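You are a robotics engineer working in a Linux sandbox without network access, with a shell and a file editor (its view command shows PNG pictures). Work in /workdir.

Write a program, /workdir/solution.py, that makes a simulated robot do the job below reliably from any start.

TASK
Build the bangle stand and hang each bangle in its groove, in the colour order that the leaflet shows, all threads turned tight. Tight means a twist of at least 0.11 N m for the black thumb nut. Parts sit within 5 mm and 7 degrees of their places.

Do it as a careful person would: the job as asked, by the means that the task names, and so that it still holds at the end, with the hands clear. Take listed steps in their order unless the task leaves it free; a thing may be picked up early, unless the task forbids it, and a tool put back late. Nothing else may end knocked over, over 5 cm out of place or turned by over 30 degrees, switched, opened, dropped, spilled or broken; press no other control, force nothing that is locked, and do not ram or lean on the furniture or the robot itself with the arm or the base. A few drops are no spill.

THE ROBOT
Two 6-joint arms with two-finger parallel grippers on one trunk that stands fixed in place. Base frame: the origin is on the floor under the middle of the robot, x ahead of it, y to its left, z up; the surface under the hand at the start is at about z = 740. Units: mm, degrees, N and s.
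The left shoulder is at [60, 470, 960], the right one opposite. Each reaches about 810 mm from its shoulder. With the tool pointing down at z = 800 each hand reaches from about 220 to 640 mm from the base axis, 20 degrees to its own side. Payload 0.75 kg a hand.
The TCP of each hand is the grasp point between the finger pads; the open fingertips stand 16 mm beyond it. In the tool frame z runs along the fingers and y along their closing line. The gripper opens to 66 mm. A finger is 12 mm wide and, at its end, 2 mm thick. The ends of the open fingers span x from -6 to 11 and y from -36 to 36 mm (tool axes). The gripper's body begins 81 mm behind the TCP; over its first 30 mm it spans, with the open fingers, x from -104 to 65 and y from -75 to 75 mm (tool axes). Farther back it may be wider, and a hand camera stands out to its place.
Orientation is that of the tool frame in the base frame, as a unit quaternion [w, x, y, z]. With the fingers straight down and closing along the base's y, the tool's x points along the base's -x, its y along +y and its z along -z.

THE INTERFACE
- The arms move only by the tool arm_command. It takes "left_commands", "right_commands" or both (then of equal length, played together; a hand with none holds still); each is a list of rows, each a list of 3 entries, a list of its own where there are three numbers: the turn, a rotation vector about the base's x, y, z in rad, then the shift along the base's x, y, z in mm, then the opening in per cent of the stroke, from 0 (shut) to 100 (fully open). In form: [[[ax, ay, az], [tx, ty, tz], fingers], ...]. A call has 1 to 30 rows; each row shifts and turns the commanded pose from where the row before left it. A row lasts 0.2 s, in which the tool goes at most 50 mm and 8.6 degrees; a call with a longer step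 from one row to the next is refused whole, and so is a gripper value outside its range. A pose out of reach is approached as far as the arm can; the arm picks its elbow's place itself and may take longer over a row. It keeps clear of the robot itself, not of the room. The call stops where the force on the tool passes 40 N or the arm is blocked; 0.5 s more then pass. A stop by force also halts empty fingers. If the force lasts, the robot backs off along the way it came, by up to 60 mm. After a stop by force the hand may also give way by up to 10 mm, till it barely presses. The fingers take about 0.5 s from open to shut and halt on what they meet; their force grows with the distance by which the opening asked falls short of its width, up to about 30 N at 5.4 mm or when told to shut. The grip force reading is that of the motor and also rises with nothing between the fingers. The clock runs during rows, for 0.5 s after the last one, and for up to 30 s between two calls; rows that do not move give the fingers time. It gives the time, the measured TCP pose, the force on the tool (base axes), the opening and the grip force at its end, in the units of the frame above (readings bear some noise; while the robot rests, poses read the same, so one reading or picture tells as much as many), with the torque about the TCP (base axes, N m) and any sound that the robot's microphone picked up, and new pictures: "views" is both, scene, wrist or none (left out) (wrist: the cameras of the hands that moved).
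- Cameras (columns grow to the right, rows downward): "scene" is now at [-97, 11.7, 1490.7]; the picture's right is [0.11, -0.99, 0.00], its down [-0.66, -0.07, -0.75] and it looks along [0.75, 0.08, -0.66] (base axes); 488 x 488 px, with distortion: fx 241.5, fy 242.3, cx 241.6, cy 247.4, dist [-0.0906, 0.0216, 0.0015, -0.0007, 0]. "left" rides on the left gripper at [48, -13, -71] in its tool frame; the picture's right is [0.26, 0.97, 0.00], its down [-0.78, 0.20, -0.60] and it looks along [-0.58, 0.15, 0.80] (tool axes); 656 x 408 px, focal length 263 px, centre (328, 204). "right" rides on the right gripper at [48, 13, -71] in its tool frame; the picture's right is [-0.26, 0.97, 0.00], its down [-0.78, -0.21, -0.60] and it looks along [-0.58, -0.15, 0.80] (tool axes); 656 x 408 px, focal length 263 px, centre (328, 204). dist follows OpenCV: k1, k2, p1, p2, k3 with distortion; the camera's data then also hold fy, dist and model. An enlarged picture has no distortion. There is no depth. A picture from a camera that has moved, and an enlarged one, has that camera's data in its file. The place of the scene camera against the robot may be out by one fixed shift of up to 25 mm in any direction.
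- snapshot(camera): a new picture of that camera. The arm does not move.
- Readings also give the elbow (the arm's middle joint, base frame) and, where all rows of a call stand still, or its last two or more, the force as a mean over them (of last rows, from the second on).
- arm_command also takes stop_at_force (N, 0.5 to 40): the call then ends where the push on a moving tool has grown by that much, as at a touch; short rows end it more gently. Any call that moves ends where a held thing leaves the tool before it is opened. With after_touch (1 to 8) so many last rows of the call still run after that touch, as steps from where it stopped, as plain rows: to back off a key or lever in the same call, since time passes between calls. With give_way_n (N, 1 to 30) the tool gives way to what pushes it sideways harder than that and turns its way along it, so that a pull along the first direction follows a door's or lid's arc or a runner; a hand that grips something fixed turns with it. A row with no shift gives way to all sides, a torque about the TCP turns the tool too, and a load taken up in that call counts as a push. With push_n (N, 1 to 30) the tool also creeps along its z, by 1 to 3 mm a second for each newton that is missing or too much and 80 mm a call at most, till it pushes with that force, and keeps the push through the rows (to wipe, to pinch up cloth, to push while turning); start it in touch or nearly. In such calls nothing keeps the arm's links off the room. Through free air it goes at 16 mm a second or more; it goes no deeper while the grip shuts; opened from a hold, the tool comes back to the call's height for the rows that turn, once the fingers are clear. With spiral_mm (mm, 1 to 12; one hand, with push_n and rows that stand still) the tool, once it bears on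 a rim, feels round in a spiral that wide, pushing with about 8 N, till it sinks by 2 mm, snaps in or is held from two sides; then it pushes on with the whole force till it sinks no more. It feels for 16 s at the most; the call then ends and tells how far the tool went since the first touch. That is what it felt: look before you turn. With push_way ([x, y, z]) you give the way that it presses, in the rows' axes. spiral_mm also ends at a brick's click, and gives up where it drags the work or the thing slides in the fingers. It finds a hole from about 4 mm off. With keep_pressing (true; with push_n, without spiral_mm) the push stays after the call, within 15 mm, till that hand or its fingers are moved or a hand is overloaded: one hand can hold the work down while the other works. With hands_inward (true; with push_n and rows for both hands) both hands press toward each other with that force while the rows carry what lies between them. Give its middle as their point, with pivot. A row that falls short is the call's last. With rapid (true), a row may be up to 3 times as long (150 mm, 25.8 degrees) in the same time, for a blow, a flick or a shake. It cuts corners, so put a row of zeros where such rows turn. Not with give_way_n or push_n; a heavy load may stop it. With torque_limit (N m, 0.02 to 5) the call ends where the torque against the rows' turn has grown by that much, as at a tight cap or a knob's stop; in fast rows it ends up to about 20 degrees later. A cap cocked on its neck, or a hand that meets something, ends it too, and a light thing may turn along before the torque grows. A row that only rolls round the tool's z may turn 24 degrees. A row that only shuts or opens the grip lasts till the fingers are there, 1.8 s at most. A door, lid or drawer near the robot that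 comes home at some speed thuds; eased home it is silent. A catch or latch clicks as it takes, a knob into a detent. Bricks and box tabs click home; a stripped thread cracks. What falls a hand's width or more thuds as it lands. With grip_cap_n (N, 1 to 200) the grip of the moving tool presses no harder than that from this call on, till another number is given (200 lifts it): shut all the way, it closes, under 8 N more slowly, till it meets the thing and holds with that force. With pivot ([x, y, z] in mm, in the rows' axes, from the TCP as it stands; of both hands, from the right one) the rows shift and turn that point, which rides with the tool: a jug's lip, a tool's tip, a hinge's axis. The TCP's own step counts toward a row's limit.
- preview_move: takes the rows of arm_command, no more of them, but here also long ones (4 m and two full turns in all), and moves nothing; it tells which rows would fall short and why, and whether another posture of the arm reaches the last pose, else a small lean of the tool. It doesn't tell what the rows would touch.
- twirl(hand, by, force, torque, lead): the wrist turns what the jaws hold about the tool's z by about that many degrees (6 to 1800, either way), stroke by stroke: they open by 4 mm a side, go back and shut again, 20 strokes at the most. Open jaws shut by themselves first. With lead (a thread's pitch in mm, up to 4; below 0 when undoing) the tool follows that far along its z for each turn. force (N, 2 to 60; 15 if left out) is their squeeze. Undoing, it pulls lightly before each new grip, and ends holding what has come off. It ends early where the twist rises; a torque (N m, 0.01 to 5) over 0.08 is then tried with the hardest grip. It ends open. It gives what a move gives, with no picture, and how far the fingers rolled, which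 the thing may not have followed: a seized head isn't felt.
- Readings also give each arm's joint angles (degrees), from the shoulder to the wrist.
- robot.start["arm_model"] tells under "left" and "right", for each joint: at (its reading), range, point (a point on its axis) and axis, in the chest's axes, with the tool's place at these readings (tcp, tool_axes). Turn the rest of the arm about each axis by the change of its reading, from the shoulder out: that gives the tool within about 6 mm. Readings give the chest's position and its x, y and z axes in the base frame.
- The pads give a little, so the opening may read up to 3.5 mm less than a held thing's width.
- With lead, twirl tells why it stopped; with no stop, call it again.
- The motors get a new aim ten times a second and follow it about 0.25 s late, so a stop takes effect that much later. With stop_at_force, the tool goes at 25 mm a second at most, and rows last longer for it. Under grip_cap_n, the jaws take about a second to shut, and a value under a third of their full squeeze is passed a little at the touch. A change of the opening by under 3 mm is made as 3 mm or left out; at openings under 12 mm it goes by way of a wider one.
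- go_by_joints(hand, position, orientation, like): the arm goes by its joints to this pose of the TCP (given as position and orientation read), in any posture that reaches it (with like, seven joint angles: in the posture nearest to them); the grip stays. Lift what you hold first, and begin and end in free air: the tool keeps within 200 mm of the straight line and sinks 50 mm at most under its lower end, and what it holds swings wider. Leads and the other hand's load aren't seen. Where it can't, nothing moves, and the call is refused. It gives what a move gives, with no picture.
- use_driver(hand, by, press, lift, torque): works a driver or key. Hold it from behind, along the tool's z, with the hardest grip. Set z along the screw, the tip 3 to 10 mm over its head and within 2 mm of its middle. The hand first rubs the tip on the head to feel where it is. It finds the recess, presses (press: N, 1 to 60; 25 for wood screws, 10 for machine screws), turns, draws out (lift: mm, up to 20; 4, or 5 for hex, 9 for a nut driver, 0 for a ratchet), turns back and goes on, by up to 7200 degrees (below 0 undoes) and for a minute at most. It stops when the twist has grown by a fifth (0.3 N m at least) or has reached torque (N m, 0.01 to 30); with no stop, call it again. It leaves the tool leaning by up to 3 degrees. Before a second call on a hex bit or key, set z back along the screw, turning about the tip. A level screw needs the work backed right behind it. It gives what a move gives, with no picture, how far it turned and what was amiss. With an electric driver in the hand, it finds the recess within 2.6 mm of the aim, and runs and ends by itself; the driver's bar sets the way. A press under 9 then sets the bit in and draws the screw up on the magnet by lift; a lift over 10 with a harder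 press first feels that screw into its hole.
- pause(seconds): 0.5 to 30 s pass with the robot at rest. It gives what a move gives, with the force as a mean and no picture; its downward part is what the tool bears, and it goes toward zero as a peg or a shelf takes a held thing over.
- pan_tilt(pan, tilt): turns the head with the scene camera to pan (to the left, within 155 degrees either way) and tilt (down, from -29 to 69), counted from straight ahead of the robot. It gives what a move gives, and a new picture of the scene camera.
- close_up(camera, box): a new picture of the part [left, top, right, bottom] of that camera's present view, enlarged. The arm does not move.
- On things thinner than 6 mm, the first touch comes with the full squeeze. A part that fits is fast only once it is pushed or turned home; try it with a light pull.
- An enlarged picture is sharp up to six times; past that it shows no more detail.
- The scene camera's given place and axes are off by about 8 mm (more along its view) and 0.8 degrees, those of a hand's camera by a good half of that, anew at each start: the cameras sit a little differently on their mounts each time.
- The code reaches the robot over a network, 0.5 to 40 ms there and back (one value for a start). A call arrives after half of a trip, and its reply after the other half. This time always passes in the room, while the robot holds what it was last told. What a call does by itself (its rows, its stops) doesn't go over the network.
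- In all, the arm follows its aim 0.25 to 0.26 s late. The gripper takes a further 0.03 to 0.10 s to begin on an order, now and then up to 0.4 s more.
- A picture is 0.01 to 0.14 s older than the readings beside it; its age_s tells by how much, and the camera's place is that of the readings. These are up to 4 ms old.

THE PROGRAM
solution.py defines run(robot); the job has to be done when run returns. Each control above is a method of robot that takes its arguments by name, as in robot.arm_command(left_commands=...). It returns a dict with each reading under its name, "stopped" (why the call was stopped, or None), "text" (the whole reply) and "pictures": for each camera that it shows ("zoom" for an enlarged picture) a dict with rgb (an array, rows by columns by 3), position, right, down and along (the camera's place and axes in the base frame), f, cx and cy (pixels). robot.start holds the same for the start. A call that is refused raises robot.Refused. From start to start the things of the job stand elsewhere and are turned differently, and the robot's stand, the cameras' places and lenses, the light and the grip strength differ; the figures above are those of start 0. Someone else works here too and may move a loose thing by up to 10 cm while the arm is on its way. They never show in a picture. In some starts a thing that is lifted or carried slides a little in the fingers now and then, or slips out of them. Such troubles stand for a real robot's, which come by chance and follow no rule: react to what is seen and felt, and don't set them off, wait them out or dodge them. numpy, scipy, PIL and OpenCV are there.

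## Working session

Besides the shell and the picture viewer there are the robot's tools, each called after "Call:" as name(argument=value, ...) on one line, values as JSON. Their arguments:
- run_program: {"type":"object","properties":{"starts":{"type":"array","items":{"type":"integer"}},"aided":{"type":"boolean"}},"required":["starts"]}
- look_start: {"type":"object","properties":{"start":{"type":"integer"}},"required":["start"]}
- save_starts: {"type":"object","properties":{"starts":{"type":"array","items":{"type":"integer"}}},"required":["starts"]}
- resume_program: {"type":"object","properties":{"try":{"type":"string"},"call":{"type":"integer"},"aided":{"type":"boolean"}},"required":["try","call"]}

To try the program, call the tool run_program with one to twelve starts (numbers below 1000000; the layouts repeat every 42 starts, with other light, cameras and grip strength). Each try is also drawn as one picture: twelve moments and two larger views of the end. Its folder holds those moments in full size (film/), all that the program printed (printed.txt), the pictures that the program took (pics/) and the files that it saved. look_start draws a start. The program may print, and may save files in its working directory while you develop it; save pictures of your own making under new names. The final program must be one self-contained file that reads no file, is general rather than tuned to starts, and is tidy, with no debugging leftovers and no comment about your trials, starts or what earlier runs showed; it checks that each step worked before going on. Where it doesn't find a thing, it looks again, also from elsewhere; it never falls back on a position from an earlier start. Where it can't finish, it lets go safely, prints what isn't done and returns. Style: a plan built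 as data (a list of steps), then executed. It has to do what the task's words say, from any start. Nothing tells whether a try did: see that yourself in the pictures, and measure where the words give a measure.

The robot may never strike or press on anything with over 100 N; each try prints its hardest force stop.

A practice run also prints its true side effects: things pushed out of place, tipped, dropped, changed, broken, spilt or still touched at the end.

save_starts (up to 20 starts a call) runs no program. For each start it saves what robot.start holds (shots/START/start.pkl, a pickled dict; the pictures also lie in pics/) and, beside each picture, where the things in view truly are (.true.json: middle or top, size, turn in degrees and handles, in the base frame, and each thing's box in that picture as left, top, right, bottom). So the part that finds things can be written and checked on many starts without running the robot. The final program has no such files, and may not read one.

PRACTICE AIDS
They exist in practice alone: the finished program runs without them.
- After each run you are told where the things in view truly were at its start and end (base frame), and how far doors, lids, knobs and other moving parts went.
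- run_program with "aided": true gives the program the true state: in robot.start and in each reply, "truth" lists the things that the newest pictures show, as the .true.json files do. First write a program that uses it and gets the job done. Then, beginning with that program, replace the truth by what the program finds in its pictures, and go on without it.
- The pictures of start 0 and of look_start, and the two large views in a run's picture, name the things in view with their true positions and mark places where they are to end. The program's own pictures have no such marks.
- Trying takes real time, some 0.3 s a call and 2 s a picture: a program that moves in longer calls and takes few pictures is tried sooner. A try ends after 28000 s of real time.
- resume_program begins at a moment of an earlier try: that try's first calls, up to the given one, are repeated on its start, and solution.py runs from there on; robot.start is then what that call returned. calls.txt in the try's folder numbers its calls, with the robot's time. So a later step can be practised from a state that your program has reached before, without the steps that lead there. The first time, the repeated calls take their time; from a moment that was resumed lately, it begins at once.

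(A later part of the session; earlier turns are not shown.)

```bash
cd /workdir/runs; grep -n -A200 "^== 17 " 043_start306/log.txt | grep -v identify | cut -c1-200 | head -40; echo; grep -n -A200 "^== 17 " 043_start297/log.txt | grep -v identify | cut -c1-200 | head -110
```

```text
317:== 17 put the low nut in its place (call 691, sim 797, real 1881, cpu 129)
318-Trying to put the low nut in its place: the nut cannot be taken where it lies
319-Trying to put the low nut in its place: the nut cannot be taken where it lies
320-Trying to put the low nut in its place: the nut cannot be taken where it lies
321-Trying to put the low nut in its place: the nut cannot be taken where it lies
322-Trying to put the low nut in its place: the nut cannot be taken where it lies
323-Trying to put the low nut in its place: the nut cannot be taken where it lies
324-GAVE UP
325-   698 travel left [290.0, 440.0, 1060.0] tilt 0 q [12, -24, 113, 1, 94, 9] off [0.7, -2.6, 7.5]
326-   699 travel right [290.0, -430.0, 1060.0] tilt 0 q [10, -29, 118, -4, 89, 10] off [-1.8, -2.1, -4.0]
327-== 18 turn the low nut tight (call 699, sim 812, real 1915, cpu 137)
328-Trying to turn the low nut tight: the nut cannot be taken where it lies
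329-Trying to turn the low nut tight: the nut cannot be taken where it lies
330-Trying to turn the low nut tight: the nut cannot be taken where it lies
331-Trying to turn the low nut tight: the nut cannot be taken where it lies
332-Trying to turn the low nut tight: the nut cannot be taken where it lies
333-Trying to turn the low nut tight: the nut cannot be taken where it lies
334-GAVE UP
335-== 19 put the orange bangle in its place (call 705, sim 812, real 1937, cpu 144)
336-   706 travel left [338.3, 336.2, 1036.3] tilt 44 q [8, -25, 130, 44, 60, -80] off [-0.2, -1.7, 1.0]
337-   708 sight left True 1.0 196 chg [0.1, 0.0] res [[0.3, 0.0]]
338-   709 travel right [484.2, -112.4, 860.7] tilt 1 q [42, 41, 65, -4, 72, 43] off [1.6, -1.3, 0.8]
339-   710 sight_part [2.8, -2.4, -0.5] 4.1 0.83 43
340-   713 settle [-1.5, -0.2, 0.3] -> [0.8, 0.6, 0.7] 0.5 n 2 
341-   715 settle [1.3, 2.8, 1.8] -> [0.2, 0.7, 0.9] 0.3 n 1 
342-   716 grip 11.2
343-   719 travel right [304.3, -3.4, 856.2] tilt 32 q [61, 23, 106, 22, 21, -41] off [0.4, -0.0, -2.0]
344-   723 measure [(0.69, 232), (0.79, 157)] chg [0.7, 3.3] at [-1.1, 82.4, 11.3] [1.7, 0.0, 1.8] drift [2.1, 0.2, 1.0] par [1.3, 0.3]
345-   725 settle [-1.6, 1.7, -2.0] -> [0.9, 0.5, 0.2] 0.8 n 1 
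346-   729 measure [(0.58, 127), (0.73, 226)] chg [0.7, 0.9] at [-3.7, 3.2, 11.3] [-0.6, 0.0, -0.6] drift [1.7, 0.1, 0.9] par [0.2, 0.1]
347-   732 settle [-3.7, -3.2, 0.3] -> [1.0, -1.2, 0.1] 1.8 n 3 NO
348-   735 settle [1.0, -1.2, 5.6] -> [0.1, -0.6, 0.5] 1.6 n 3 NO
349-   740 measure [(0.62, 187), (0.78, 352)] chg [1.7, 0.4] at [-0.2, 1.3, 1.1] [-0.4, -0.0, -0.1] drift [1.6, 0.2, 0.6] par [0.4, 0.4]
350-== 20 put the yellow bangle in its place (call 740, sim 852, real 1992, cpu 147)
351-   741 travel right [485.5, -282.1, 860.8] tilt 0 q [25, 23, 97, -3, 57, 25] off [-2.8, -2.5, -0.2]
352-   742 sight_part [4.3, -3.7, -0.9] 0.8 0.94 61
353-   744 settle [1.5, 0.2, 3.2] -> [-0.5, 0.8, -0.7] 0.5 n 1 
354-   747 settle [2.0, 0.4, 2.0] -> [0.4, -0.5, 0.4] 0.2 n 2 
355-   748 grip 11.2
356-   751 travel right [554.2, -43.8, 854.2] tilt 40 q [34, 45, 68, 38, 43, -72] off [0.3, -0.2, 3.0]

292:== 17 put the low nut in its place (call 678, sim 712, real 1695, cpu 88)
293-   679 travel left [334.3, 334.0, 1036.3] tilt 44 q [1, -18, 123, 45, 67, -88] off [-1.1, -0.9, 4.2]
294-   681 sight left True 1.0 185 chg [0.1, 0.0] res [[0.4, 0.1]]
295-   683 travel right [614.8, -275.8, 790.5] tilt 40 q [11, 46, 80, 51, 33, 91] off [3.9, -1.2, 2.8]
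297-   684 sight_part [-1.7, -1.7, -2.2] 178.9 0.65 56
298-   685 travel right [618.4, -258.3, 800.6] tilt 25 q [19, 47, 70, 10, 38, -32] off [3.9, -2.4, 3.1]
300-   686 sight_part [0.5, 1.2, 3.2] 178.8 0.72 97
301-   687 travel right [614.0, -276.4, 791.5] tilt 40 q [11, 46, 82, 53, 33, 89] off [-0.8, -1.2, -2.8]
303-   688 sight_part [-0.5, -1.3, -3.2] 178.8 0.64 52
304-   689 travel right [612.8, -244.6, 800.2] tilt 26 q [27, 47, 71, -21, 39, 36] off [-0.7, -3.8, -1.7]
306-   690 sight_part [1.0, 0.9, 2.9] 179.1 0.76 102
307-   691 travel right [614.3, -276.6, 791.4] tilt 40 q [11, 46, 81, 51, 33, 91] off [-0.1, 0.4, 0.1]
309-   692 sight_part [-0.5, -0.1, -4.4] 178.9 0.7 58
310-   693 travel right [620.4, -254.9, 800.1] tilt 16 q [20, 52, 59, 2, 53, 158] off [0.5, -1.9, 2.0]
312-   694 sight_part [-0.5, -0.1, 0.7] 0.1 1.0 59
313-   698 settle [-0.6, -3.1, -1.3] -> [0.6, -1.0, 0.7] 0.4 n 3 NO
314-   702 settle [1.1, -0.8, -1.1] -> [0.6, 0.1, 1.2] 0.6 n 3 NO
315-   703 grip 20.4
316-   706 travel right [367.4, -22.0, 892.2] tilt 15 q [52, 39, 67, 11, 66, 118] off [-3.3, 1.9, -4.6]
317-   710 measure [(0.59, 66), (0.83, 235)] chg [2.1, 1.1] at [1.3, 5.5, 28.1] [-0.6, 0.7, 0.0] drift [1.5, 0.7, 0.6] par [0.7, 0.3]
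318-   713 settle [-2.0, 2.8, 2.6] -> [-0.1, 0.4, 0.6] 0.1 n 2 
319-   716 measure [(0.49, 67), (0.86, 229)] chg [2.4, 0.4] at [0.3, -1.6, 12.0] [-0.3, 0.3, 0.0] drift [1.2, 0.4, 0.5] par [0.8, 0.1]
320-   722 settle [1.7, -0.3, -0.5] -> [-0.9, -0.9, -1.4] 0.1 n 6 NO
321-   726 settle [-0.9, -0.9, 5.1] -> [-0.2, -0.0, 1.1] 0.3 n 4 
322-   731 measure [(0.61, 71), (0.84, 214)] chg [0.2, 0.9] at [-0.3, -1.2, 5.4] [-0.8, -0.7, -0.0] drift [1.2, 0.4, 0.5] par [0.5, 0.3]
323-   736 measure [(0.35, 81), (0.86, 269)] chg [3.8, 1.4] at [0.6, -0.4, 2.4] [-1.7, -0.2, -0.0] drift [1.7, 0.7, 0.5] par [0.4, 0.3]
324-== 18 turn the low nut tight (call 736, sim 882, real 2021, cpu 197)
325-   736 turning right 0 [205.9, -94.1]
326-   738 travel right [364.2, -17.3, 887.2] tilt 0 q [56, 46, 50, -3, 82, -153] off [1.6, -1.4, 2.5]
327-   742 measure [(0.48, 104), (0.87, 294)] chg [5.1, 2.9] at [-0.3, 2.7, -1.4] [-2.8, -2.5, 0.0] drift [1.9, 0.6, 1.1] par [0.1, 0.4]
328-   744 settle [2.1, -0.9, 3.4] -> [0.5, -0.0, 1.0] 0.4 n 1 
329-   745 stroke w 20.2 Mz 0.07 off [0.7, 1.1, 0.9]
330-   746 stroke 17 1.0 False []
331-   748 settle [0.1, -0.8, -3.2] -> [0.2, -0.0, 0.2] 0.5 n 2 
332-   749 stroke w 20.4 Mz 0.06 off [0.1, 1.6, 0.3]
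333-   750 stroke 17 1.0 False []
334-   752 settle [-1.2, 2.6, -0.9] -> [-0.7, 0.2, -0.5] 0.5 n 2 
335-   753 stroke w 19.9 Mz 0.02 off [1.0, 1.6, 0.8]
336-   754 stroke 17 1.0 False []
337-   758 measure [(0.66, 104), (0.87, 236)] chg [4.9, 2.9] at [0.5, -0.2, -5.8] [-0.4, -0.6, 0.0] drift [1.5, 0.3, 0.5] par [0.5, 0.8]
338-   759 settle [-0.1, 1.8, 0.8] -> [0.2, -0.8, 0.7] 0.6 n 1 
339-   760 stroke w 20.2 Mz 0.03 off [-1.4, 0.3, 1.1]
340-   761 stroke 17 1.0 False []
341-   762 stroke w 20.2 Mz 0.06 off [-1.6, 1.5, 0.7]
342-   763 stroke 17 1.0 False []
343-   764 settle [-1.5, 1.3, 0.1] -> [0.4, -0.4, -0.6] 0.8 n 1 
344-   765 stroke w 20.2 Mz 0.01 off [-1.9, 1.1, -0.0]
345-   766 stroke 17 1.0 False []
346-   770 measure [(0.66, 98), (0.9, 241)] chg [1.1, 1.0] at [-0.4, 0.4, -5.9] [-0.2, 0.4, -0.0] drift [1.5, 0.4, 0.4] par [0.2, 0.2]
347-   771 stroke w 20.4 Mz 0.04 off [-1.0, 0.8, 0.5]
348-   772 stroke 17 1.0 False []
349-   773 stroke w 20.2 Mz 0.01 off [-1.2, 0.5, 0.0]
350-   774 stroke 17 1.0 False []
351-   775 stroke w 20.2 Mz 0.04 off [-2.4, 1.1, 0.3]
352-   776 stroke 17 1.0 False []
353-   780 measure [(0.68, 100), (0.88, 239)] chg [0.7, 0.5] at [0.5, 0.4, -5.9] [0.2, 0.4, -0.0] drift [1.6, 0.4, 0.6] par [0.3, 0.3]
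354-   781 settle [-1.9, 0.6, -0.2] -> [0.6, 0.9, -0.2] 0.7 n 1 
355-   782 stroke w 20.4 Mz 0.03 off [-2.0, 1.4, 0.4]
356-   783 stroke 17 1.0 False []
357-   784 settle [-1.4, 0.8, 1.4] -> [-0.6, -0.9, 0.4] 0.5 n 1 
358-   785 stroke w 20.2 Mz 0.0 off [-1.8, 0.8, 0.5]
359-   786 stroke 17 1.0 False []
360-   787 settle [-2.2, 0.5, 0.1] -> [0.0, 0.7, 0.3] 0.8 n 1 
361-   788 stroke w 20.2 Mz 0.01 off [-0.9, 0.4, 0.3]
362-   789 stroke 17 1.0 False []
363-   793 measure [(0.67, 91), (0.88, 237)] chg [0.9, 0.1] at [-0.4, 0.2, -6.0] [0.2, 0.5, 0.0] drift [1.5, 0.4, 0.5] par [0.1, 0.1]
364-   794 settle [-0.3, -1.8, -0.8] -> [0.1, 0.1, -0.3] 0.3 n 1 
365-   795 stroke w 20.4 Mz 0.01 off [-1.2, 0.6, 0.7]
366-   796 stroke 17 1.0 False []
367-   797 stroke w 20.2 Mz 0.04 off [-1.5, -0.3, 1.0]
368-   798 stroke 17 1.0 False []
369-   799 stroke w 19.9 Mz 0.02 off [-1.3, -0.2, 0.2]
370-   800 stroke 17 1.0 False []
371-Trying to turn the low nut tight: the low nut does not run down tight
372-Trying to turn the low nut tight: no arm can turn the nut
373-Trying to turn the low nut tight: no arm can turn the nut
374-Trying to turn the low nut tight: no arm can turn the nut
375-Trying to turn the low nut tight: no arm can turn the nut
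376-Trying to turn the low nut tight: no arm can turn the nut
377-GAVE UP
378-   809 travel left [290.0, 440.0, 1060.0] tilt 0 q [8, -21, 112, 0, 89, 9] off [-0.4, -0.9, -0.6]
379-   810 travel right [290.0, -430.0, 1060.0] tilt 0 q [13, -22, 112, -3, 89, 9] off [-1.5, 0.7, 1.2]
380-== 19 put the orange bangle in its place (call 810, sim 1053, real 2340, cpu 206)
381-   811 travel left [334.3, 334.0, 1036.3] tilt 44 q [1, -17, 124, 45, 67, -89] off [0.9, -0.6, -1.0]
382-   813 sight left True 1.0 187 chg [0.2, 0.0] res [[0.7, 0.1]]
383-   814 travel right [394.4, -143.0, 860.7] tilt 1 q [45, 32, 82, -3, 66, 43] off [-0.0, -0.9, -0.0]
384-   815 sight_part [0.8, -0.4, -0.0] 0.9 0.81 51
385-   817 settle [1.6, 0.6, 2.9] -> [0.5, -0.3, -0.3] 0.4 n 1 
386-   820 settle [1.0, -0.3, 1.4] -> [0.4, -0.5, -0.7] 0.4 n 2 
387-   821 grip 11.3
388-   824 travel right [240.1, 10.5, 856.5] tilt 32 q [69, 25, 103, -4, 19, -2] off [-1.0, -1.1, -1.9]
389-   828 measure [(0.67, 177), (0.85, 180)] chg [0.9, 1.1] at [-1.6, 84.9, 11.9] [0.0, -0.0, 0.6] drift [0.7, 0.4, 0.8] par [0.4, 0.6]
390-   833 measure [(0.62, 101), (0.85, 229)] chg [1.0, 0.3] at [-0.7, 4.8, 12.6] [-0.1, 0.0, -0.1] drift [1.0, 0.2, 0.6] par [0.1, 0.9]
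391-   835 settle [-4.7, 1.0, 1.6] -> [0.4, 0.7, 0.3] 1.5 n 2 
392-   838 settle [0.4, 0.6, 5.8] -> [-0.8, 0.1, -0.4] 1.4 n 3 
393-   843 measure [(0.63, 160), (0.87, 314)] chg [1.0, 0.6] at [-0.5, 0.9, 0.5] [0.2, -0.0, -0.5] drift [0.9, 0.2, 0.7] par [0.3, 0.4]
394-== 20 put the yellow bangle in its place (call 843, sim 1083, real 2404, cpu 209)
395-   844 travel right [391.4, -313.9, 860.7] tilt 1 q [26, 14, 112, -1, 53, 23] off [-2.2, -0.6, -1.0]
396-   845 sight_part [1.3, -2.2, -0.2] 0.8 0.98 63
397-   848 settle [0.9, -1.2, 0.1] -> [0.3, 0.6, -0.7] 0.5 n 1 
398-   849 grip 11.1
399-   852 travel right [478.5, -77.7, 857.5] tilt 32 q [38, 36, 82, 25, 36, -54] off [1.8, -2.0, 2.7]
400-   856 measure [(0.69, 122), (0.85, 244)] chg [0.6, 1.1] at [-0.6, -85.7, 17.0] [-1.1, -0.0, -1.0] drift [0.9, 0.5, 0.5] par [0.5, 0.3]
401-   858 settle [-1.5, -1.4, -2.2] -> [1.0, -0.8, 0.4] 0.5 n 1 
402-   862 measure [(0.68, 95), (0.83, 267)] chg [0.5, 2.0] at [0.8, -0.9, 13.2] [-0.8, -0.0, 2.0] drift [0.8, 0.3, 0.7] par [0.2, 0.1]
403-   863 settle [1.1, 0.5, 2.2] -> [0.9, -0.6, 0.4] 0.2 n 1 
404-   866 settle [0.9, -0.6, 5.9] -> [0.6, 0.4, 0.8] 0.6 n 3 
405-   871 measure [(0.72, 141), (0.86, 306)] chg [1.0, 1.6] at [0.1, -0.5, -1.0] [1.0, 0.0, -1.3] drift [0.6, 0.3, 0.6] par [0.2, 0.1]
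406-== 21 put the blue bangle in its place (call 871, sim 1110, real 2456, cpu 212)
407-   872 travel right [475.1, -145.9, 860.3] tilt 8 q [41, 39, 71, -8, 64, 41] off [-1.4, -0.8, -0.4]
```

View /workdir/runs/043_start306/survey.jpg

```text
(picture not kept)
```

```bash
cd /workdir/runs; grep -n -A40 "^== 2 " 043_start306/log.txt | cut -c1-200 | head -24; grep -n -A14 "^== 5 " 043_start306/log.txt | cut -c1-200; cat ../dev/rp.py; cat ../src/40_parts.py
```

```text
3:== 2 find the parts (call 4, sim 5, real 9, cpu 1)
4-    12   identify long roll [533.5, 329.0, 760.0] 2.06
5-    12 find long roll [556.0, 384.0, 748.0] ([529.2, 325.0, 764.4], [0.0, -0.0, 1.0])
6-    14   identify long roll [446.0, 316.5, 760.0] 2.14
7-    14 find long roll [556.0, 384.0, 748.0] ([442.0, 313.3, 763.4], [-0.0, 0.0, 1.0])
8-    16   identify short roll [618.5, 459.0, 760.0] 2.04
9-    16 find short roll [556.0, 384.0, 748.0] ([614.4, 453.6, 763.9], [0.0, -0.0, 1.0])
10-    18   identify nut [697.0, -215.0, 754.8] 2.25
11-    18 find nut [564.0, -196.0, 748.0] ([703.2, -216.6, 749.4], [0.0, -0.0, 1.0])
12-    20   identify nut [676.0, -127.0, 754.8] 1.99
13-    20 find nut [564.0, -196.0, 748.0] ([676.9, -126.4, 754.3], [-0.0, -0.0, 1.0])
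14-    22   identify nut [635.0, -275.0, 754.2] 1.0
15-    22 find nut [564.0, -196.0, 748.0] False
16-== 3 calibrate the left arm (call 23, sim 5, real 82, cpu 19)
17-    24 travel left [480.5, 127.3, 1010.0] tilt 0 q [39, 45, 30, 0, 105, -1] off [-0.4, 0.1, 1.1]
18-    31 sight left True 1.0 226 chg [22.3, 4.4] res [[1.0, 0.1]]
19-    32 travel left [543.5, 168.1, 960.0] tilt 12 q [30, 50, 32, 12, 98, -78] off [1.3, -0.3, 0.2]
20-    34 sight left True 1.0 283 chg [1.1, 0.4] res [[1.2, 0.2]]
21-    35 travel left [436.6, 124.5, 930.0] tilt 22 q [50, 51, 36, -15, 111, -47] off [1.3, -0.3, 1.5]
22-    37 sight left True 0.99 162 chg [2.0, 0.3] res [[0.7, 0.1]]
23-    38 travel left [487.5, 121.4, 900.0] tilt 30 q [41, 27, 89, 1, 36, -4] off [0.4, -0.5, -6.7]
24-    40 sight left True 0.98 190 chg [1.6, 0.1] res [[0.4, 0.0]]
25-    41 travel left [472.0, 158.9, 960.0] tilt 20 q [34, 49, 34, 16, 112, 48] off [-0.4, 0.9, -0.6]
26-    43 sight left True 1.0 140 chg [0.1, 0.0] res [[0.1, 0.0]]
48:== 5 set the foot where both arms reach it (call 77, sim 78, real 211, cpu 22)
49-    80   identify nut [634.0, -274.0, 754.8] 1.14
50-    80 find nut [564.0, -196.0, 748.0] False
51-    81 travel right [536.4, -226.2, 987.2] tilt 1 q [29, 32, 58, -4, 89, 1] off [-1.7, -0.7, -0.5]
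52-    83   identify nut [636.0, -278.0, 754.8] 1.59
53-    83 find nut [564.0, -196.0, 748.0] ([635.0, -272.0, 755.7], [-0.0, 0.0, 1.0])
54-    84 slide left [112.1, -5.1, 8.7] to [428.5, 55.3] 85.9 14
55-    85 travel right [290.0, -430.0, 1060.0] tilt 0 q [11, -29, 117, -4, 89, 12] off [1.5, 0.6, -1.4]
56-    86 travel left [457.9, 60.0, 816.2] tilt 15 q [44, 48, 62, 14, 63, 120] off [-1.0, 0.1, 3.6]
57-    92 settle [0.9, 3.2, 0.4] -> [-0.5, -0.4, -0.2] 1.2 n 3 
58-    94 grip 16.4
59-    96 foot [552.2, 53.4] 168.8 0.93 vs expected [0.9, 0.1]
60-    98 foot [530.9, 78.3] 154.8 0.99 vs expected [1.9, 0.5]
61-   100 foot [514.1, 92.0] 141.5 1.0 vs expected [4.5, 2.6]
62-   102 foot [500.8, 98.7] 130.2 1.0 vs expected [10.6, 5.9]
"dev: replay of the matches of a real run"
import sys,pickle;sys.path.insert(0,'/workdir/dev')
import lib
from lib import *
from io_ import *
class Run:
    def __init__(s,name):
        s.dir='/workdir/runs/'+name;s.L=loadrun(s.dir);s.M=pickle.load(open(s.dir+'/matches.pkl','rb'))
        s.base=min([v[0] for m in s.M for v in m[3]] or [0]);s.base=0 if s.base<len(s.L) and s.base<10 else s.find_base()
    def find_base(s):
        import re
        return int(re.search(r'\(call (\d+)',open(s.dir+('/log.txt' if int(s.dir.split('runs/')[1][:3])>36 else '/printed.txt')).read()).group(1))
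    def pic(s,call):
        return rgb(dict(next(iter(s.L[call-s.base][2]['pictures'].values()))))
    def cam(s,call): return s.L[call-s.base][1]['camera']
    def view(s,v):
        call,(meta,white),pose,slack,blind=v;V=View(s.pic(call),pose,white);V.slack=slack;V.call=call;V.cam=s.cam(call)
        h,w=V.blind[::4,::4].shape;V.blind=cv2.resize(np.unpackbits(blind)[:h*w].reshape(h,w),tuple(V.size),interpolation=cv2.INTER_NEAREST);return V
    def shape(s,n): return FOOT if n=='FOOT_FACE' else KINDS[n].shape if n in KINDS else getattr(lib,n)
    def get(s,i):
        step,who,G,V,O,reaches,d=s.M[i]
        return [Guess(s.shape(g[0]),g[1],g[2],g[3]) for g in G],[s.view(v) for v in V],[(s.shape(n),p) for n,p in O],reaches
    def where(s,name=None,who=None,call=None,cam=None):
        return [i for i,m in enumerate(s.M) if (name is None or m[2][0][0].endswith(name)) and (who is None or m[1] in who.split()) and (call is None or call in [v[0] for v in m[3]]) and (cam is None or s.cam(m[3][0][0]) in cam)]
    def truth(s,call,name):
        for n,k,r in s.L[call-s.base::-1]:
            t=r.get('truth');t=t.get('things',t) if isinstance(t,dict) else t
            f=[x for x in t or [] if name in x['name']]
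            if f: return f
    def mark(s,i):
        from rec import Rec
        class R: start={};Refused=Exception
        rb=Rec(R());return rb.load(s.dir.split('runs/')[1]+f'/mark_{i}.pkl')
def show(G,V,O,D=None,H=408):
    return np.hstack([cv2.resize(draw(v,[(g.shape,m@g.pose) for g in G],others=[(s,m@p) for s,p in O]),None,fx=H/v.size[1],fy=H/v.size[1],interpolation=cv2.INTER_AREA) for v,m in zip(V,D or [IDENTITY]*len(V))])
def found(G,v,O,reach,D=IDENTITY,sc=1,only=None):
    im=cv2.resize(np.clip(v.image,0,255).astype(np.uint8)[...,::-1],None,fx=sc,fy=sc,interpolation=cv2.INTER_CUBIC)
    for n,p,k,f,nn,o in traces(G,v,D,O,reach):
        if only is not None and n!=only: continue
        for a,b,kk in zip(v.project(put(D@G[n].pose,p)),f,k):
            a,b=(tuple(np.round(((x+.5)*sc-.5)*8).astype(int)) for x in (a,b));c=[(0,0,255),(255,0,0),(0,255,0)][kk];cv2.line(im,a,b,c,1,cv2.LINE_AA,3);cv2.circle(im,b,10,c,-1,cv2.LINE_AA,3)
    return im


# ------------------------------------------------------------------- parts

TABLE, TRAY_FLOOR, FOOT_TOP, WALL_Y = 740.0, 748.0, 764.0, -610.0
FINGERTIP, PAD_X = 16.0, 2.7


def hsv(colour):
    return np.moveaxis(cv2.cvtColor(colour.astype(np.float32), cv2.COLOR_RGB2HSV), -1, 0)


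def paint(hue, width, least, most=1.01, darkest=30):
    """The test for a colour: its hue within a width, and its saturation within bounds."""
    def material(colour):
        own, saturation, value = hsv(colour)
        return (np.abs(wrap(own - hue)) < width) & (saturation > least) & (saturation < most) & (value > darkest)
    return material


def is_black(colour):
    return colour.max(-1) < 80


def is_dark(colour):
    return colour.max(-1) < 125


def is_white(colour):
    return (colour.min(-1) > 100) & (colour.min(-1) > 0.9 * colour.max(-1))


def is_steel(colour):
    return colour[..., 0] - colour[..., 2] < 0.14 * colour.max(-1)


is_wood, is_velvet = paint(31, 17, 0.22, 0.68), paint(262, 26, 0.09, 0.32)
is_cream = paint(45, 32, 0.04, 0.26, 75)
BANGLE_PAINT = {"red": paint(1, 11, 0.45), "orange": paint(24, 11, 0.66), "yellow": paint(49, 11, 0.62),
                "green": paint(115, 28, 0.33), "teal": paint(179, 20, 0.33), "blue": paint(224, 18, 0.38),
                "purple": paint(275, 22, 0.35), "pink": paint(333, 15, 0.25), "white": is_white, "black": is_black}


def finger(side, width, reach):
    """The last stretch of a finger, in the tool's frame."""
    inner = side * width / 2
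    return Block((-2.35 - 0.32 * reach, 7.75 + 0.2 * reach, inner + side * 0.083 * reach,
                  inner + side * (1.6 + 0.435 * reach), FINGERTIP - reach),
                 (-2.35, 7.75, inner, inner + side * 1.6, FINGERTIP), reach / 16, open_ends=[0])


@lru_cache(maxsize=None)
def fingers(width):
    roots = [Block((-24, 28, side * (width / 2 + 4), side * (width / 2 + 28), -81),
                   (-18, 25, side * (width / 2 + 3), side * (width / 2 + 22), -24)) for side in (-1, 1)]
    return Shape(Skin([finger(side, width, 56) for side in (-1, 1)] + roots, is_black))


# The rest of a hand: the fingers' rail, the wrist, the motor and the camera.
PALM = {hand: Shape(Skin([box(36, 152, -88, -62), box(68, 50, -200, -85, x=-4), box(71, 44, -128, -86, x=-70.5),
                          box(51, 28, -86, -60, x=40.5, y=13 * side)], is_black)) for hand, side in SIDE.items()}
ARM_LINK = Shape(Skin([Tube(32, -20, 300, step=8)], is_black))

HAND_POINTS = {hand: np.vstack([palm.points[::8], fingers(66).corners]) for hand, palm in PALM.items()}
DECK = np.array([187.0, 842.0])     # the x and z of the edge of the robot's own deck, as the motors read them

# Fixtures. A tray's frame is the middle of its floor, x away from the robot.
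TRAY_HALF = np.array([130.5, 110.5])
TRAY = Shape(hull=[box(*2 * TRAY_HALF, -8, 0)])
POST_HOLDER = Shape(Skin([box(32, 190, 0, 24, x=102)], is_black))
POST_SLOTS = [shift(102, y, 2) for y in (-68, 0, 68)]
FULL_HOLDER = Shape(*POST_HOLDER.skins, Skin([box(16, 16, 24, 58, x=102, y=y, open_ends=[1]) for y in (-68, 0, 68)],
                                             is_wood, WOOD_HUE))
RACK = Shape(hull=[box(40, 200, 0, 16, x=x) for x in (11, -81)])
RACK_SLOTS = [shift(x, y, 29) for x in (11, -81) for y in range(-84, 85, 42)]
SIGN_HOLDER = Shape(Skin([box(22, 82, 0, 12, x=102, y=-62)], is_wood, WOOD_HUE))
SIGN_SLOTS = [shift(102, -62, 2)]
LEAFLET = Shape(hull=[Block((0, 150, -220, 220, 0), (76, 78, -220, 220, 297))])

# The foot's frame: the middle of its top face, x from the sign's slot toward the tall post's hole.
HOLE_X = {"short": -64.0, "middling": 16.0, "tall": 96.0}
SLOT_X, HOLE_DEPTH, SLOT_DEPTH = -105.0, 18.0, 9.0
FOOT_HALF = np.array([120.0, 80.0])
FOOT_LIPS = np.vstack([hole_lips([x, 0, -1.2], 16.4) for x in HOLE_X.values()])
FOOT = Shape(Skin([box(*2 * FOOT_HALF, -21, 0, 4.0)], is_wood, WOOD_HUE, lambda eye: FOOT_LIPS))

POST_LENGTH = {"short": 102.0, "middling": 152.0, "tall": 202.0}
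TENON, STUD, HUB, THREAD = 30.0, 14.0, 32.0, 6.0
ROLL_HALF = {"long": 105.0, "short": 67.0}
INNER, OUTER = 43.0, 81.0
HUB_LIPS = np.vstack([hole_lips([0, 0, side * 14.8], 10.4, 2.0) for side in (1, -1)])
BANGLE_RADIUS, BANGLE_BORE, GROOVE_RADIUS = 29.75, 25.0, 12.5

# What there is to know of a kind of part. lift is how far it has to rise out of its holder. gates are the heights
# over its place at which it enters something, and stop is the one at which pushing ends. flip turns it into the
# other pose that looks most like its own. A round part has an axis. leans are rests against other things.
Kind = namedtuple("Kind", "shape grasps symmetries rests lift gates stop flip axis leans",
                  defaults=((), 0.0, None, None, []))

# A grasp: the tool's pose in the part's frame once it is held, what the gripper then reads, how wide it opens
# around the part, and a lean that the tool may have while taking it.
Grasp = namedtuple("Grasp", "cost pose width opening lean", defaults=(IDENTITY,))


def pinch(point, yaw, tilt, depth):
    """The tool's pose whose fingertips reach this deep past a point."""
    return tool_pose(point, yaw, tilt) @ shift(-PAD_X, 0, depth - FINGERTIP)


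def rest(height, period, step, **turns):
    return shift(z=height) @ turned(**turns), np.arange(0, period, step)


def post_kind(length):
    """The frame is the middle of the lower end. Above the shoulder come the tenon and the stud.

    Grasps from which the hand's camera sees it end on cost more.
    """
    shoulder = length - STUD - TENON
    shape = Shape(Skin([box(16, 16, 0, shoulder), box(10, 10, shoulder, shoulder + TENON - 1.2, 2.0)], is_wood, WOOD_HUE),
                  Skin([Tube(3, length - STUD, length - 0.8, step=1.0, rims=())], is_steel, -WOOD_HUE))
    grasps = [Grasp(1.5 * (10 <= tilt <= 30), pinch([0, 0, shoulder - 10], 0, tilt, 5), 15.0, 30)
              for tilt in range(-70, 71, 10)]
    grasps += [Grasp(4, pinch([0, 0, height], 0, side * tilt, 2), 15.0, 26)
               for height in (shoulder - 10, shoulder / 2) for side in (-1, 1) for tilt in range(50, 131, 10)]
    return Kind(shape, grasps, [turned(z=yaw) for yaw in range(0, 360, 90)],
                [rest(0, 90, 15), rest(8, 360, 5, x=90)], 40, [HOLE_DEPTH])


def roll_kind(half):
    """The frame is the middle of the hub, y along the roll and z along the hub's hole."""
    bounds = [HUB / 2] + [y + side * 10.5 for y in (INNER, OUTER) if y < half for side in (-1, 1)] + [half - 3.5, half]
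    radii = [15, GROOVE_RADIUS] * (len(bounds) // 2 - 1) + [15, 11]
    velvet = [Tube(radius, *sorted([side * start, side * end]), axis=1, rims=[side] * (end > half - 4))
              for radius, start, end in zip(radii, bounds, bounds[1:]) for side in (-1, 1)]
    hub = box(HUB, HUB, -HUB / 2, HUB / 2, 2.0)
    shape = Shape(Skin([hub], is_wood, WOOD_HUE, lambda eye: HUB_LIPS[HUB_LIPS[:, 2] * unit(eye)[2] > 6]),
                  Skin(velvet, is_velvet, rim=paint(305, 68, 0.05, 0.3, 15)), hull=[hub, Tube(15, -half, half, axis=1)])
    grasps = [Grasp(cost, pinch([0, 0, height], 90, tilt, 6), 31.2, opening)
              for tilt in range(-50, 51, 5) for cost, height, opening in ((0, 3, 46), (1.5, 10, 40))]
    grasps += [Grasp(6, turned(y=roll) @ pinch([0, y, 0], 90, tilt, 5), 29.0, 42)
               for y in (-25, 25) for roll in range(-90, 91, 15) for tilt in (-20, 0, 20)]
    return Kind(shape, grasps, [turned(y=over, z=yaw) for over in (0, 180) for yaw in (0, 180)],
                [rest(HUB / 2, 180, 5)], 55, [TENON + STUD, TENON], flip=turned(y=90))


def nut_kind():
    """The frame is the middle of the knurled head, z away from the collar."""
    out = Tube(3.1, 0, 1).spokes(1.2)
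    mouths = [edge_rows(3.1 * out + z * EZ, np.cross(EZ, out), -out, LIP) for z in (5, -9)]
    shape = Shape(Skin([Tube(10.8, -5, 5, step=1.5), Tube(7.5, -9, -5, step=1.5)], is_black, DARK_HUE,
                       lambda eye: mouths[int(eye[2] < 0)][:len(out) * (abs(unit(eye)[2]) > 0.4)]))
    holds = (0, 0, 33), (1.5, 2, 28), (4, 5, 28), (1.5, -2, 28), (4, -5, 28)
    grasps = [Grasp(cost, pinch([0, 0, height], 0, tilt, 4), 20.4, opening) for tilt in range(-175, 181, 5)
              for cost, height, opening in holds if height * np.cos(rad(tilt)) > -0.4 * abs(height) - 0.1]
    faces = [shift(z=-2) @ turned(x=x) @ pinch([0, 0, 0], 0, 0, 3) for x in (-90, 90)]
    grasps += [Grasp(4 + back / 2, pose @ shift(z=-back), 13.2, 25) for pose in faces for back in (0, 5)]
    grasps += [Grasp(6, pose, 13.2, 28, turn_about(PAD_X * EX, rad(lean) * EZ)) for pose in faces for lean in (-14, 14)]
    return Kind(shape, grasps, [turned(z=yaw) for yaw in range(0, 360, 8)],
                [rest(9, 1, 1), rest(10.8, 360, 15, x=90), rest(5, 1, 1, x=180)], 45, [STUD - 3], THREAD,
                shift(z=-2) @ turned(x=180) @ shift(z=2), EZ, [rest(12, 360, 45, x=25), rest(9, 360, 45, x=155)])


def sign_kind():
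    """The frame is the middle of the lower edge, with the print toward -x."""
    grasps = [Grasp((lean / 8) ** 2, pinch([0, 0, 39], yaw, tilt, 5), 3.0, 22,
                    turn_about([0, 0, FINGERTIP - 5], rad(lean) * EX))
              for yaw in (-90, 90) for tilt in range(-45, 46, 15) for lean in range(-24, 25, 4)]
    return Kind(Shape(Skin([box(4, 66, 0, 44, 2.0)], is_cream, stroke=2.5)), grasps, [IDENTITY],
                [rest(0, 180, 6), rest(2, 180, 6, y=90)], 30, [SLOT_DEPTH])


def bangle_kind(material):
    """The frame is the middle of the ring, y along its axis. It is held by its faces; lying flat, across or by its wall."""
    wall = (BANGLE_RADIUS + BANGLE_BORE) / 2
    grasps = [Grasp(0, pinch([0, 0, wall], 0, 0, 4.5), 11.2, 25)]
    grasps += [Grasp(cost, turned(x=90) @ pinch([0, y, 2], 0, tilt, 3), width, opening)
               for cost, y, width, opening in ((2, 0, 58.7, 66), (4, wall, 4.0, 18)) for tilt in range(-70, 71, 10)]
    ring = Tube(BANGLE_RADIUS, -6, 6, BANGLE_BORE, axis=1)
    leans = [rest(BANGLE_RADIUS * np.cos(rad(x)) + 6 * np.sin(rad(x)), 360, step, x=x) for x, step in ((25, 15), (55, 20))]
    return Kind(Shape(Skin([ring], material, DARK_HUE if material is is_black else None)), grasps,
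                [turned(y=roll) @ turned(z=yaw) for roll in range(0, 360, 8) for yaw in (0, 180)],
                [rest(BANGLE_RADIUS, 180, 10), rest(6, 1, 1, x=90)], 45, axis=EY, leans=leans)


def foot_kind():
    """It is too heavy to carry about. It is slid, pinched between an end face and the nearest hole."""
    grasps = [Grasp(cost + (tilt / 40) ** 2, pinch([x, 0, 0], yaw, tilt, 7 - abs(tilt) / 20), width, width + 13)
              for x, width, cost in ((-96.1, 46.8, 0), (112.1, 14.8, 0.5))
              for yaw in (-90, 90) for tilt in range(-30, 31, 15)]
    return Kind(FOOT, grasps, [IDENTITY], [], 0)


def likest(kind, pose, wanted):
    """Of the poses in which a part looks as it does in this one, the nearest to the one wanted."""
    pose = max((pose @ symmetry for symmetry in kind.symmetries), key=lambda twin: (twin * wanted)[:3, :3].sum())
    return pose if kind.axis is None else pose @ frame(rot(kind.axis * (kind.axis @ rotvec(inv(pose) @ wanted))))


KINDS = {"foot": foot_kind(), "sign": sign_kind(), "nut": nut_kind(),
         **{f"{size} post": post_kind(length) for size, length in POST_LENGTH.items()},
         **{f"{size} roll": roll_kind(half) for size, half in ROLL_HALF.items()},
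         **{f"{colour} bangle": bangle_kind(material) for colour, material in BANGLE_PAINT.items()}}

# The leaflet. Each tier has a post, a roll, and bangles in the grooves from the viewer's left to right.
GROOVES = (OUTER, INNER, -INNER, -OUTER)
TIERS = {"low": ("short", "long", ("red", "orange", "yellow", "green")),
         "middle": ("middling", "long", ("teal", "blue", "purple", "pink")),
         "top": ("tall", "short", (None, "white", "black", None))}

# A place takes a kind of part, at an offset from the part in another place.
Place = namedtuple("Place", "part parent offset")
PLACES = {
    "sign": Place("sign", "foot", shift(SLOT_X, 0, -SLOT_DEPTH)),
    **{f"{post} post": Place(f"{post} post", "foot", shift(HOLE_X[post], 0, -HOLE_DEPTH))
       for post, _, _ in TIERS.values()},
    **{f"{tier} roll": Place(f"{roll} roll", f"{post} post", shift(z=POST_LENGTH[post] - STUD - TENON + HUB / 2))
       for tier, (post, roll, _) in TIERS.items()},
    **{f"{tier} nut": Place("nut", f"{tier} roll", shift(z=TENON + STUD - HUB / 2 - 1)) for tier in reversed(TIERS)},
    **{f"{colour} bangle": Place(f"{colour} bangle", f"{tier} roll", shift(0, y, GROOVE_RADIUS - BANGLE_BORE))
       for distance in (INNER, OUTER) for tier, (_, _, colours) in TIERS.items()
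       for colour, y in zip(colours, GROOVES) if colour and abs(y) == distance},
}
HOVER = 20.0     # how far a part waits before the place where it goes in or on


def on_foot(name):
    """The pose of a place in the foot's frame."""
    return IDENTITY if name == "foot" else on_foot(PLACES[name].parent) @ PLACES[name].offset


def way_in(name):
    """In a place's own frame, where the part's way ends while it is held, and where that way begins."""
    place = PLACES[name]
    kind = KINDS[place.part]
    if kind.gates:
        return kind.stop * EZ, (kind.gates[0] + HOVER) * EZ
    groove, end = place.offset[1, 3], KINDS[PLACES[place.parent].part].shape.corners[:, 1].max()
    centred = (BANGLE_BORE - GROOVE_RADIUS + 1.5) * EZ
    return centred, centred + (np.sign(groove) * (end + HOVER + 2) - groove) * EY
```

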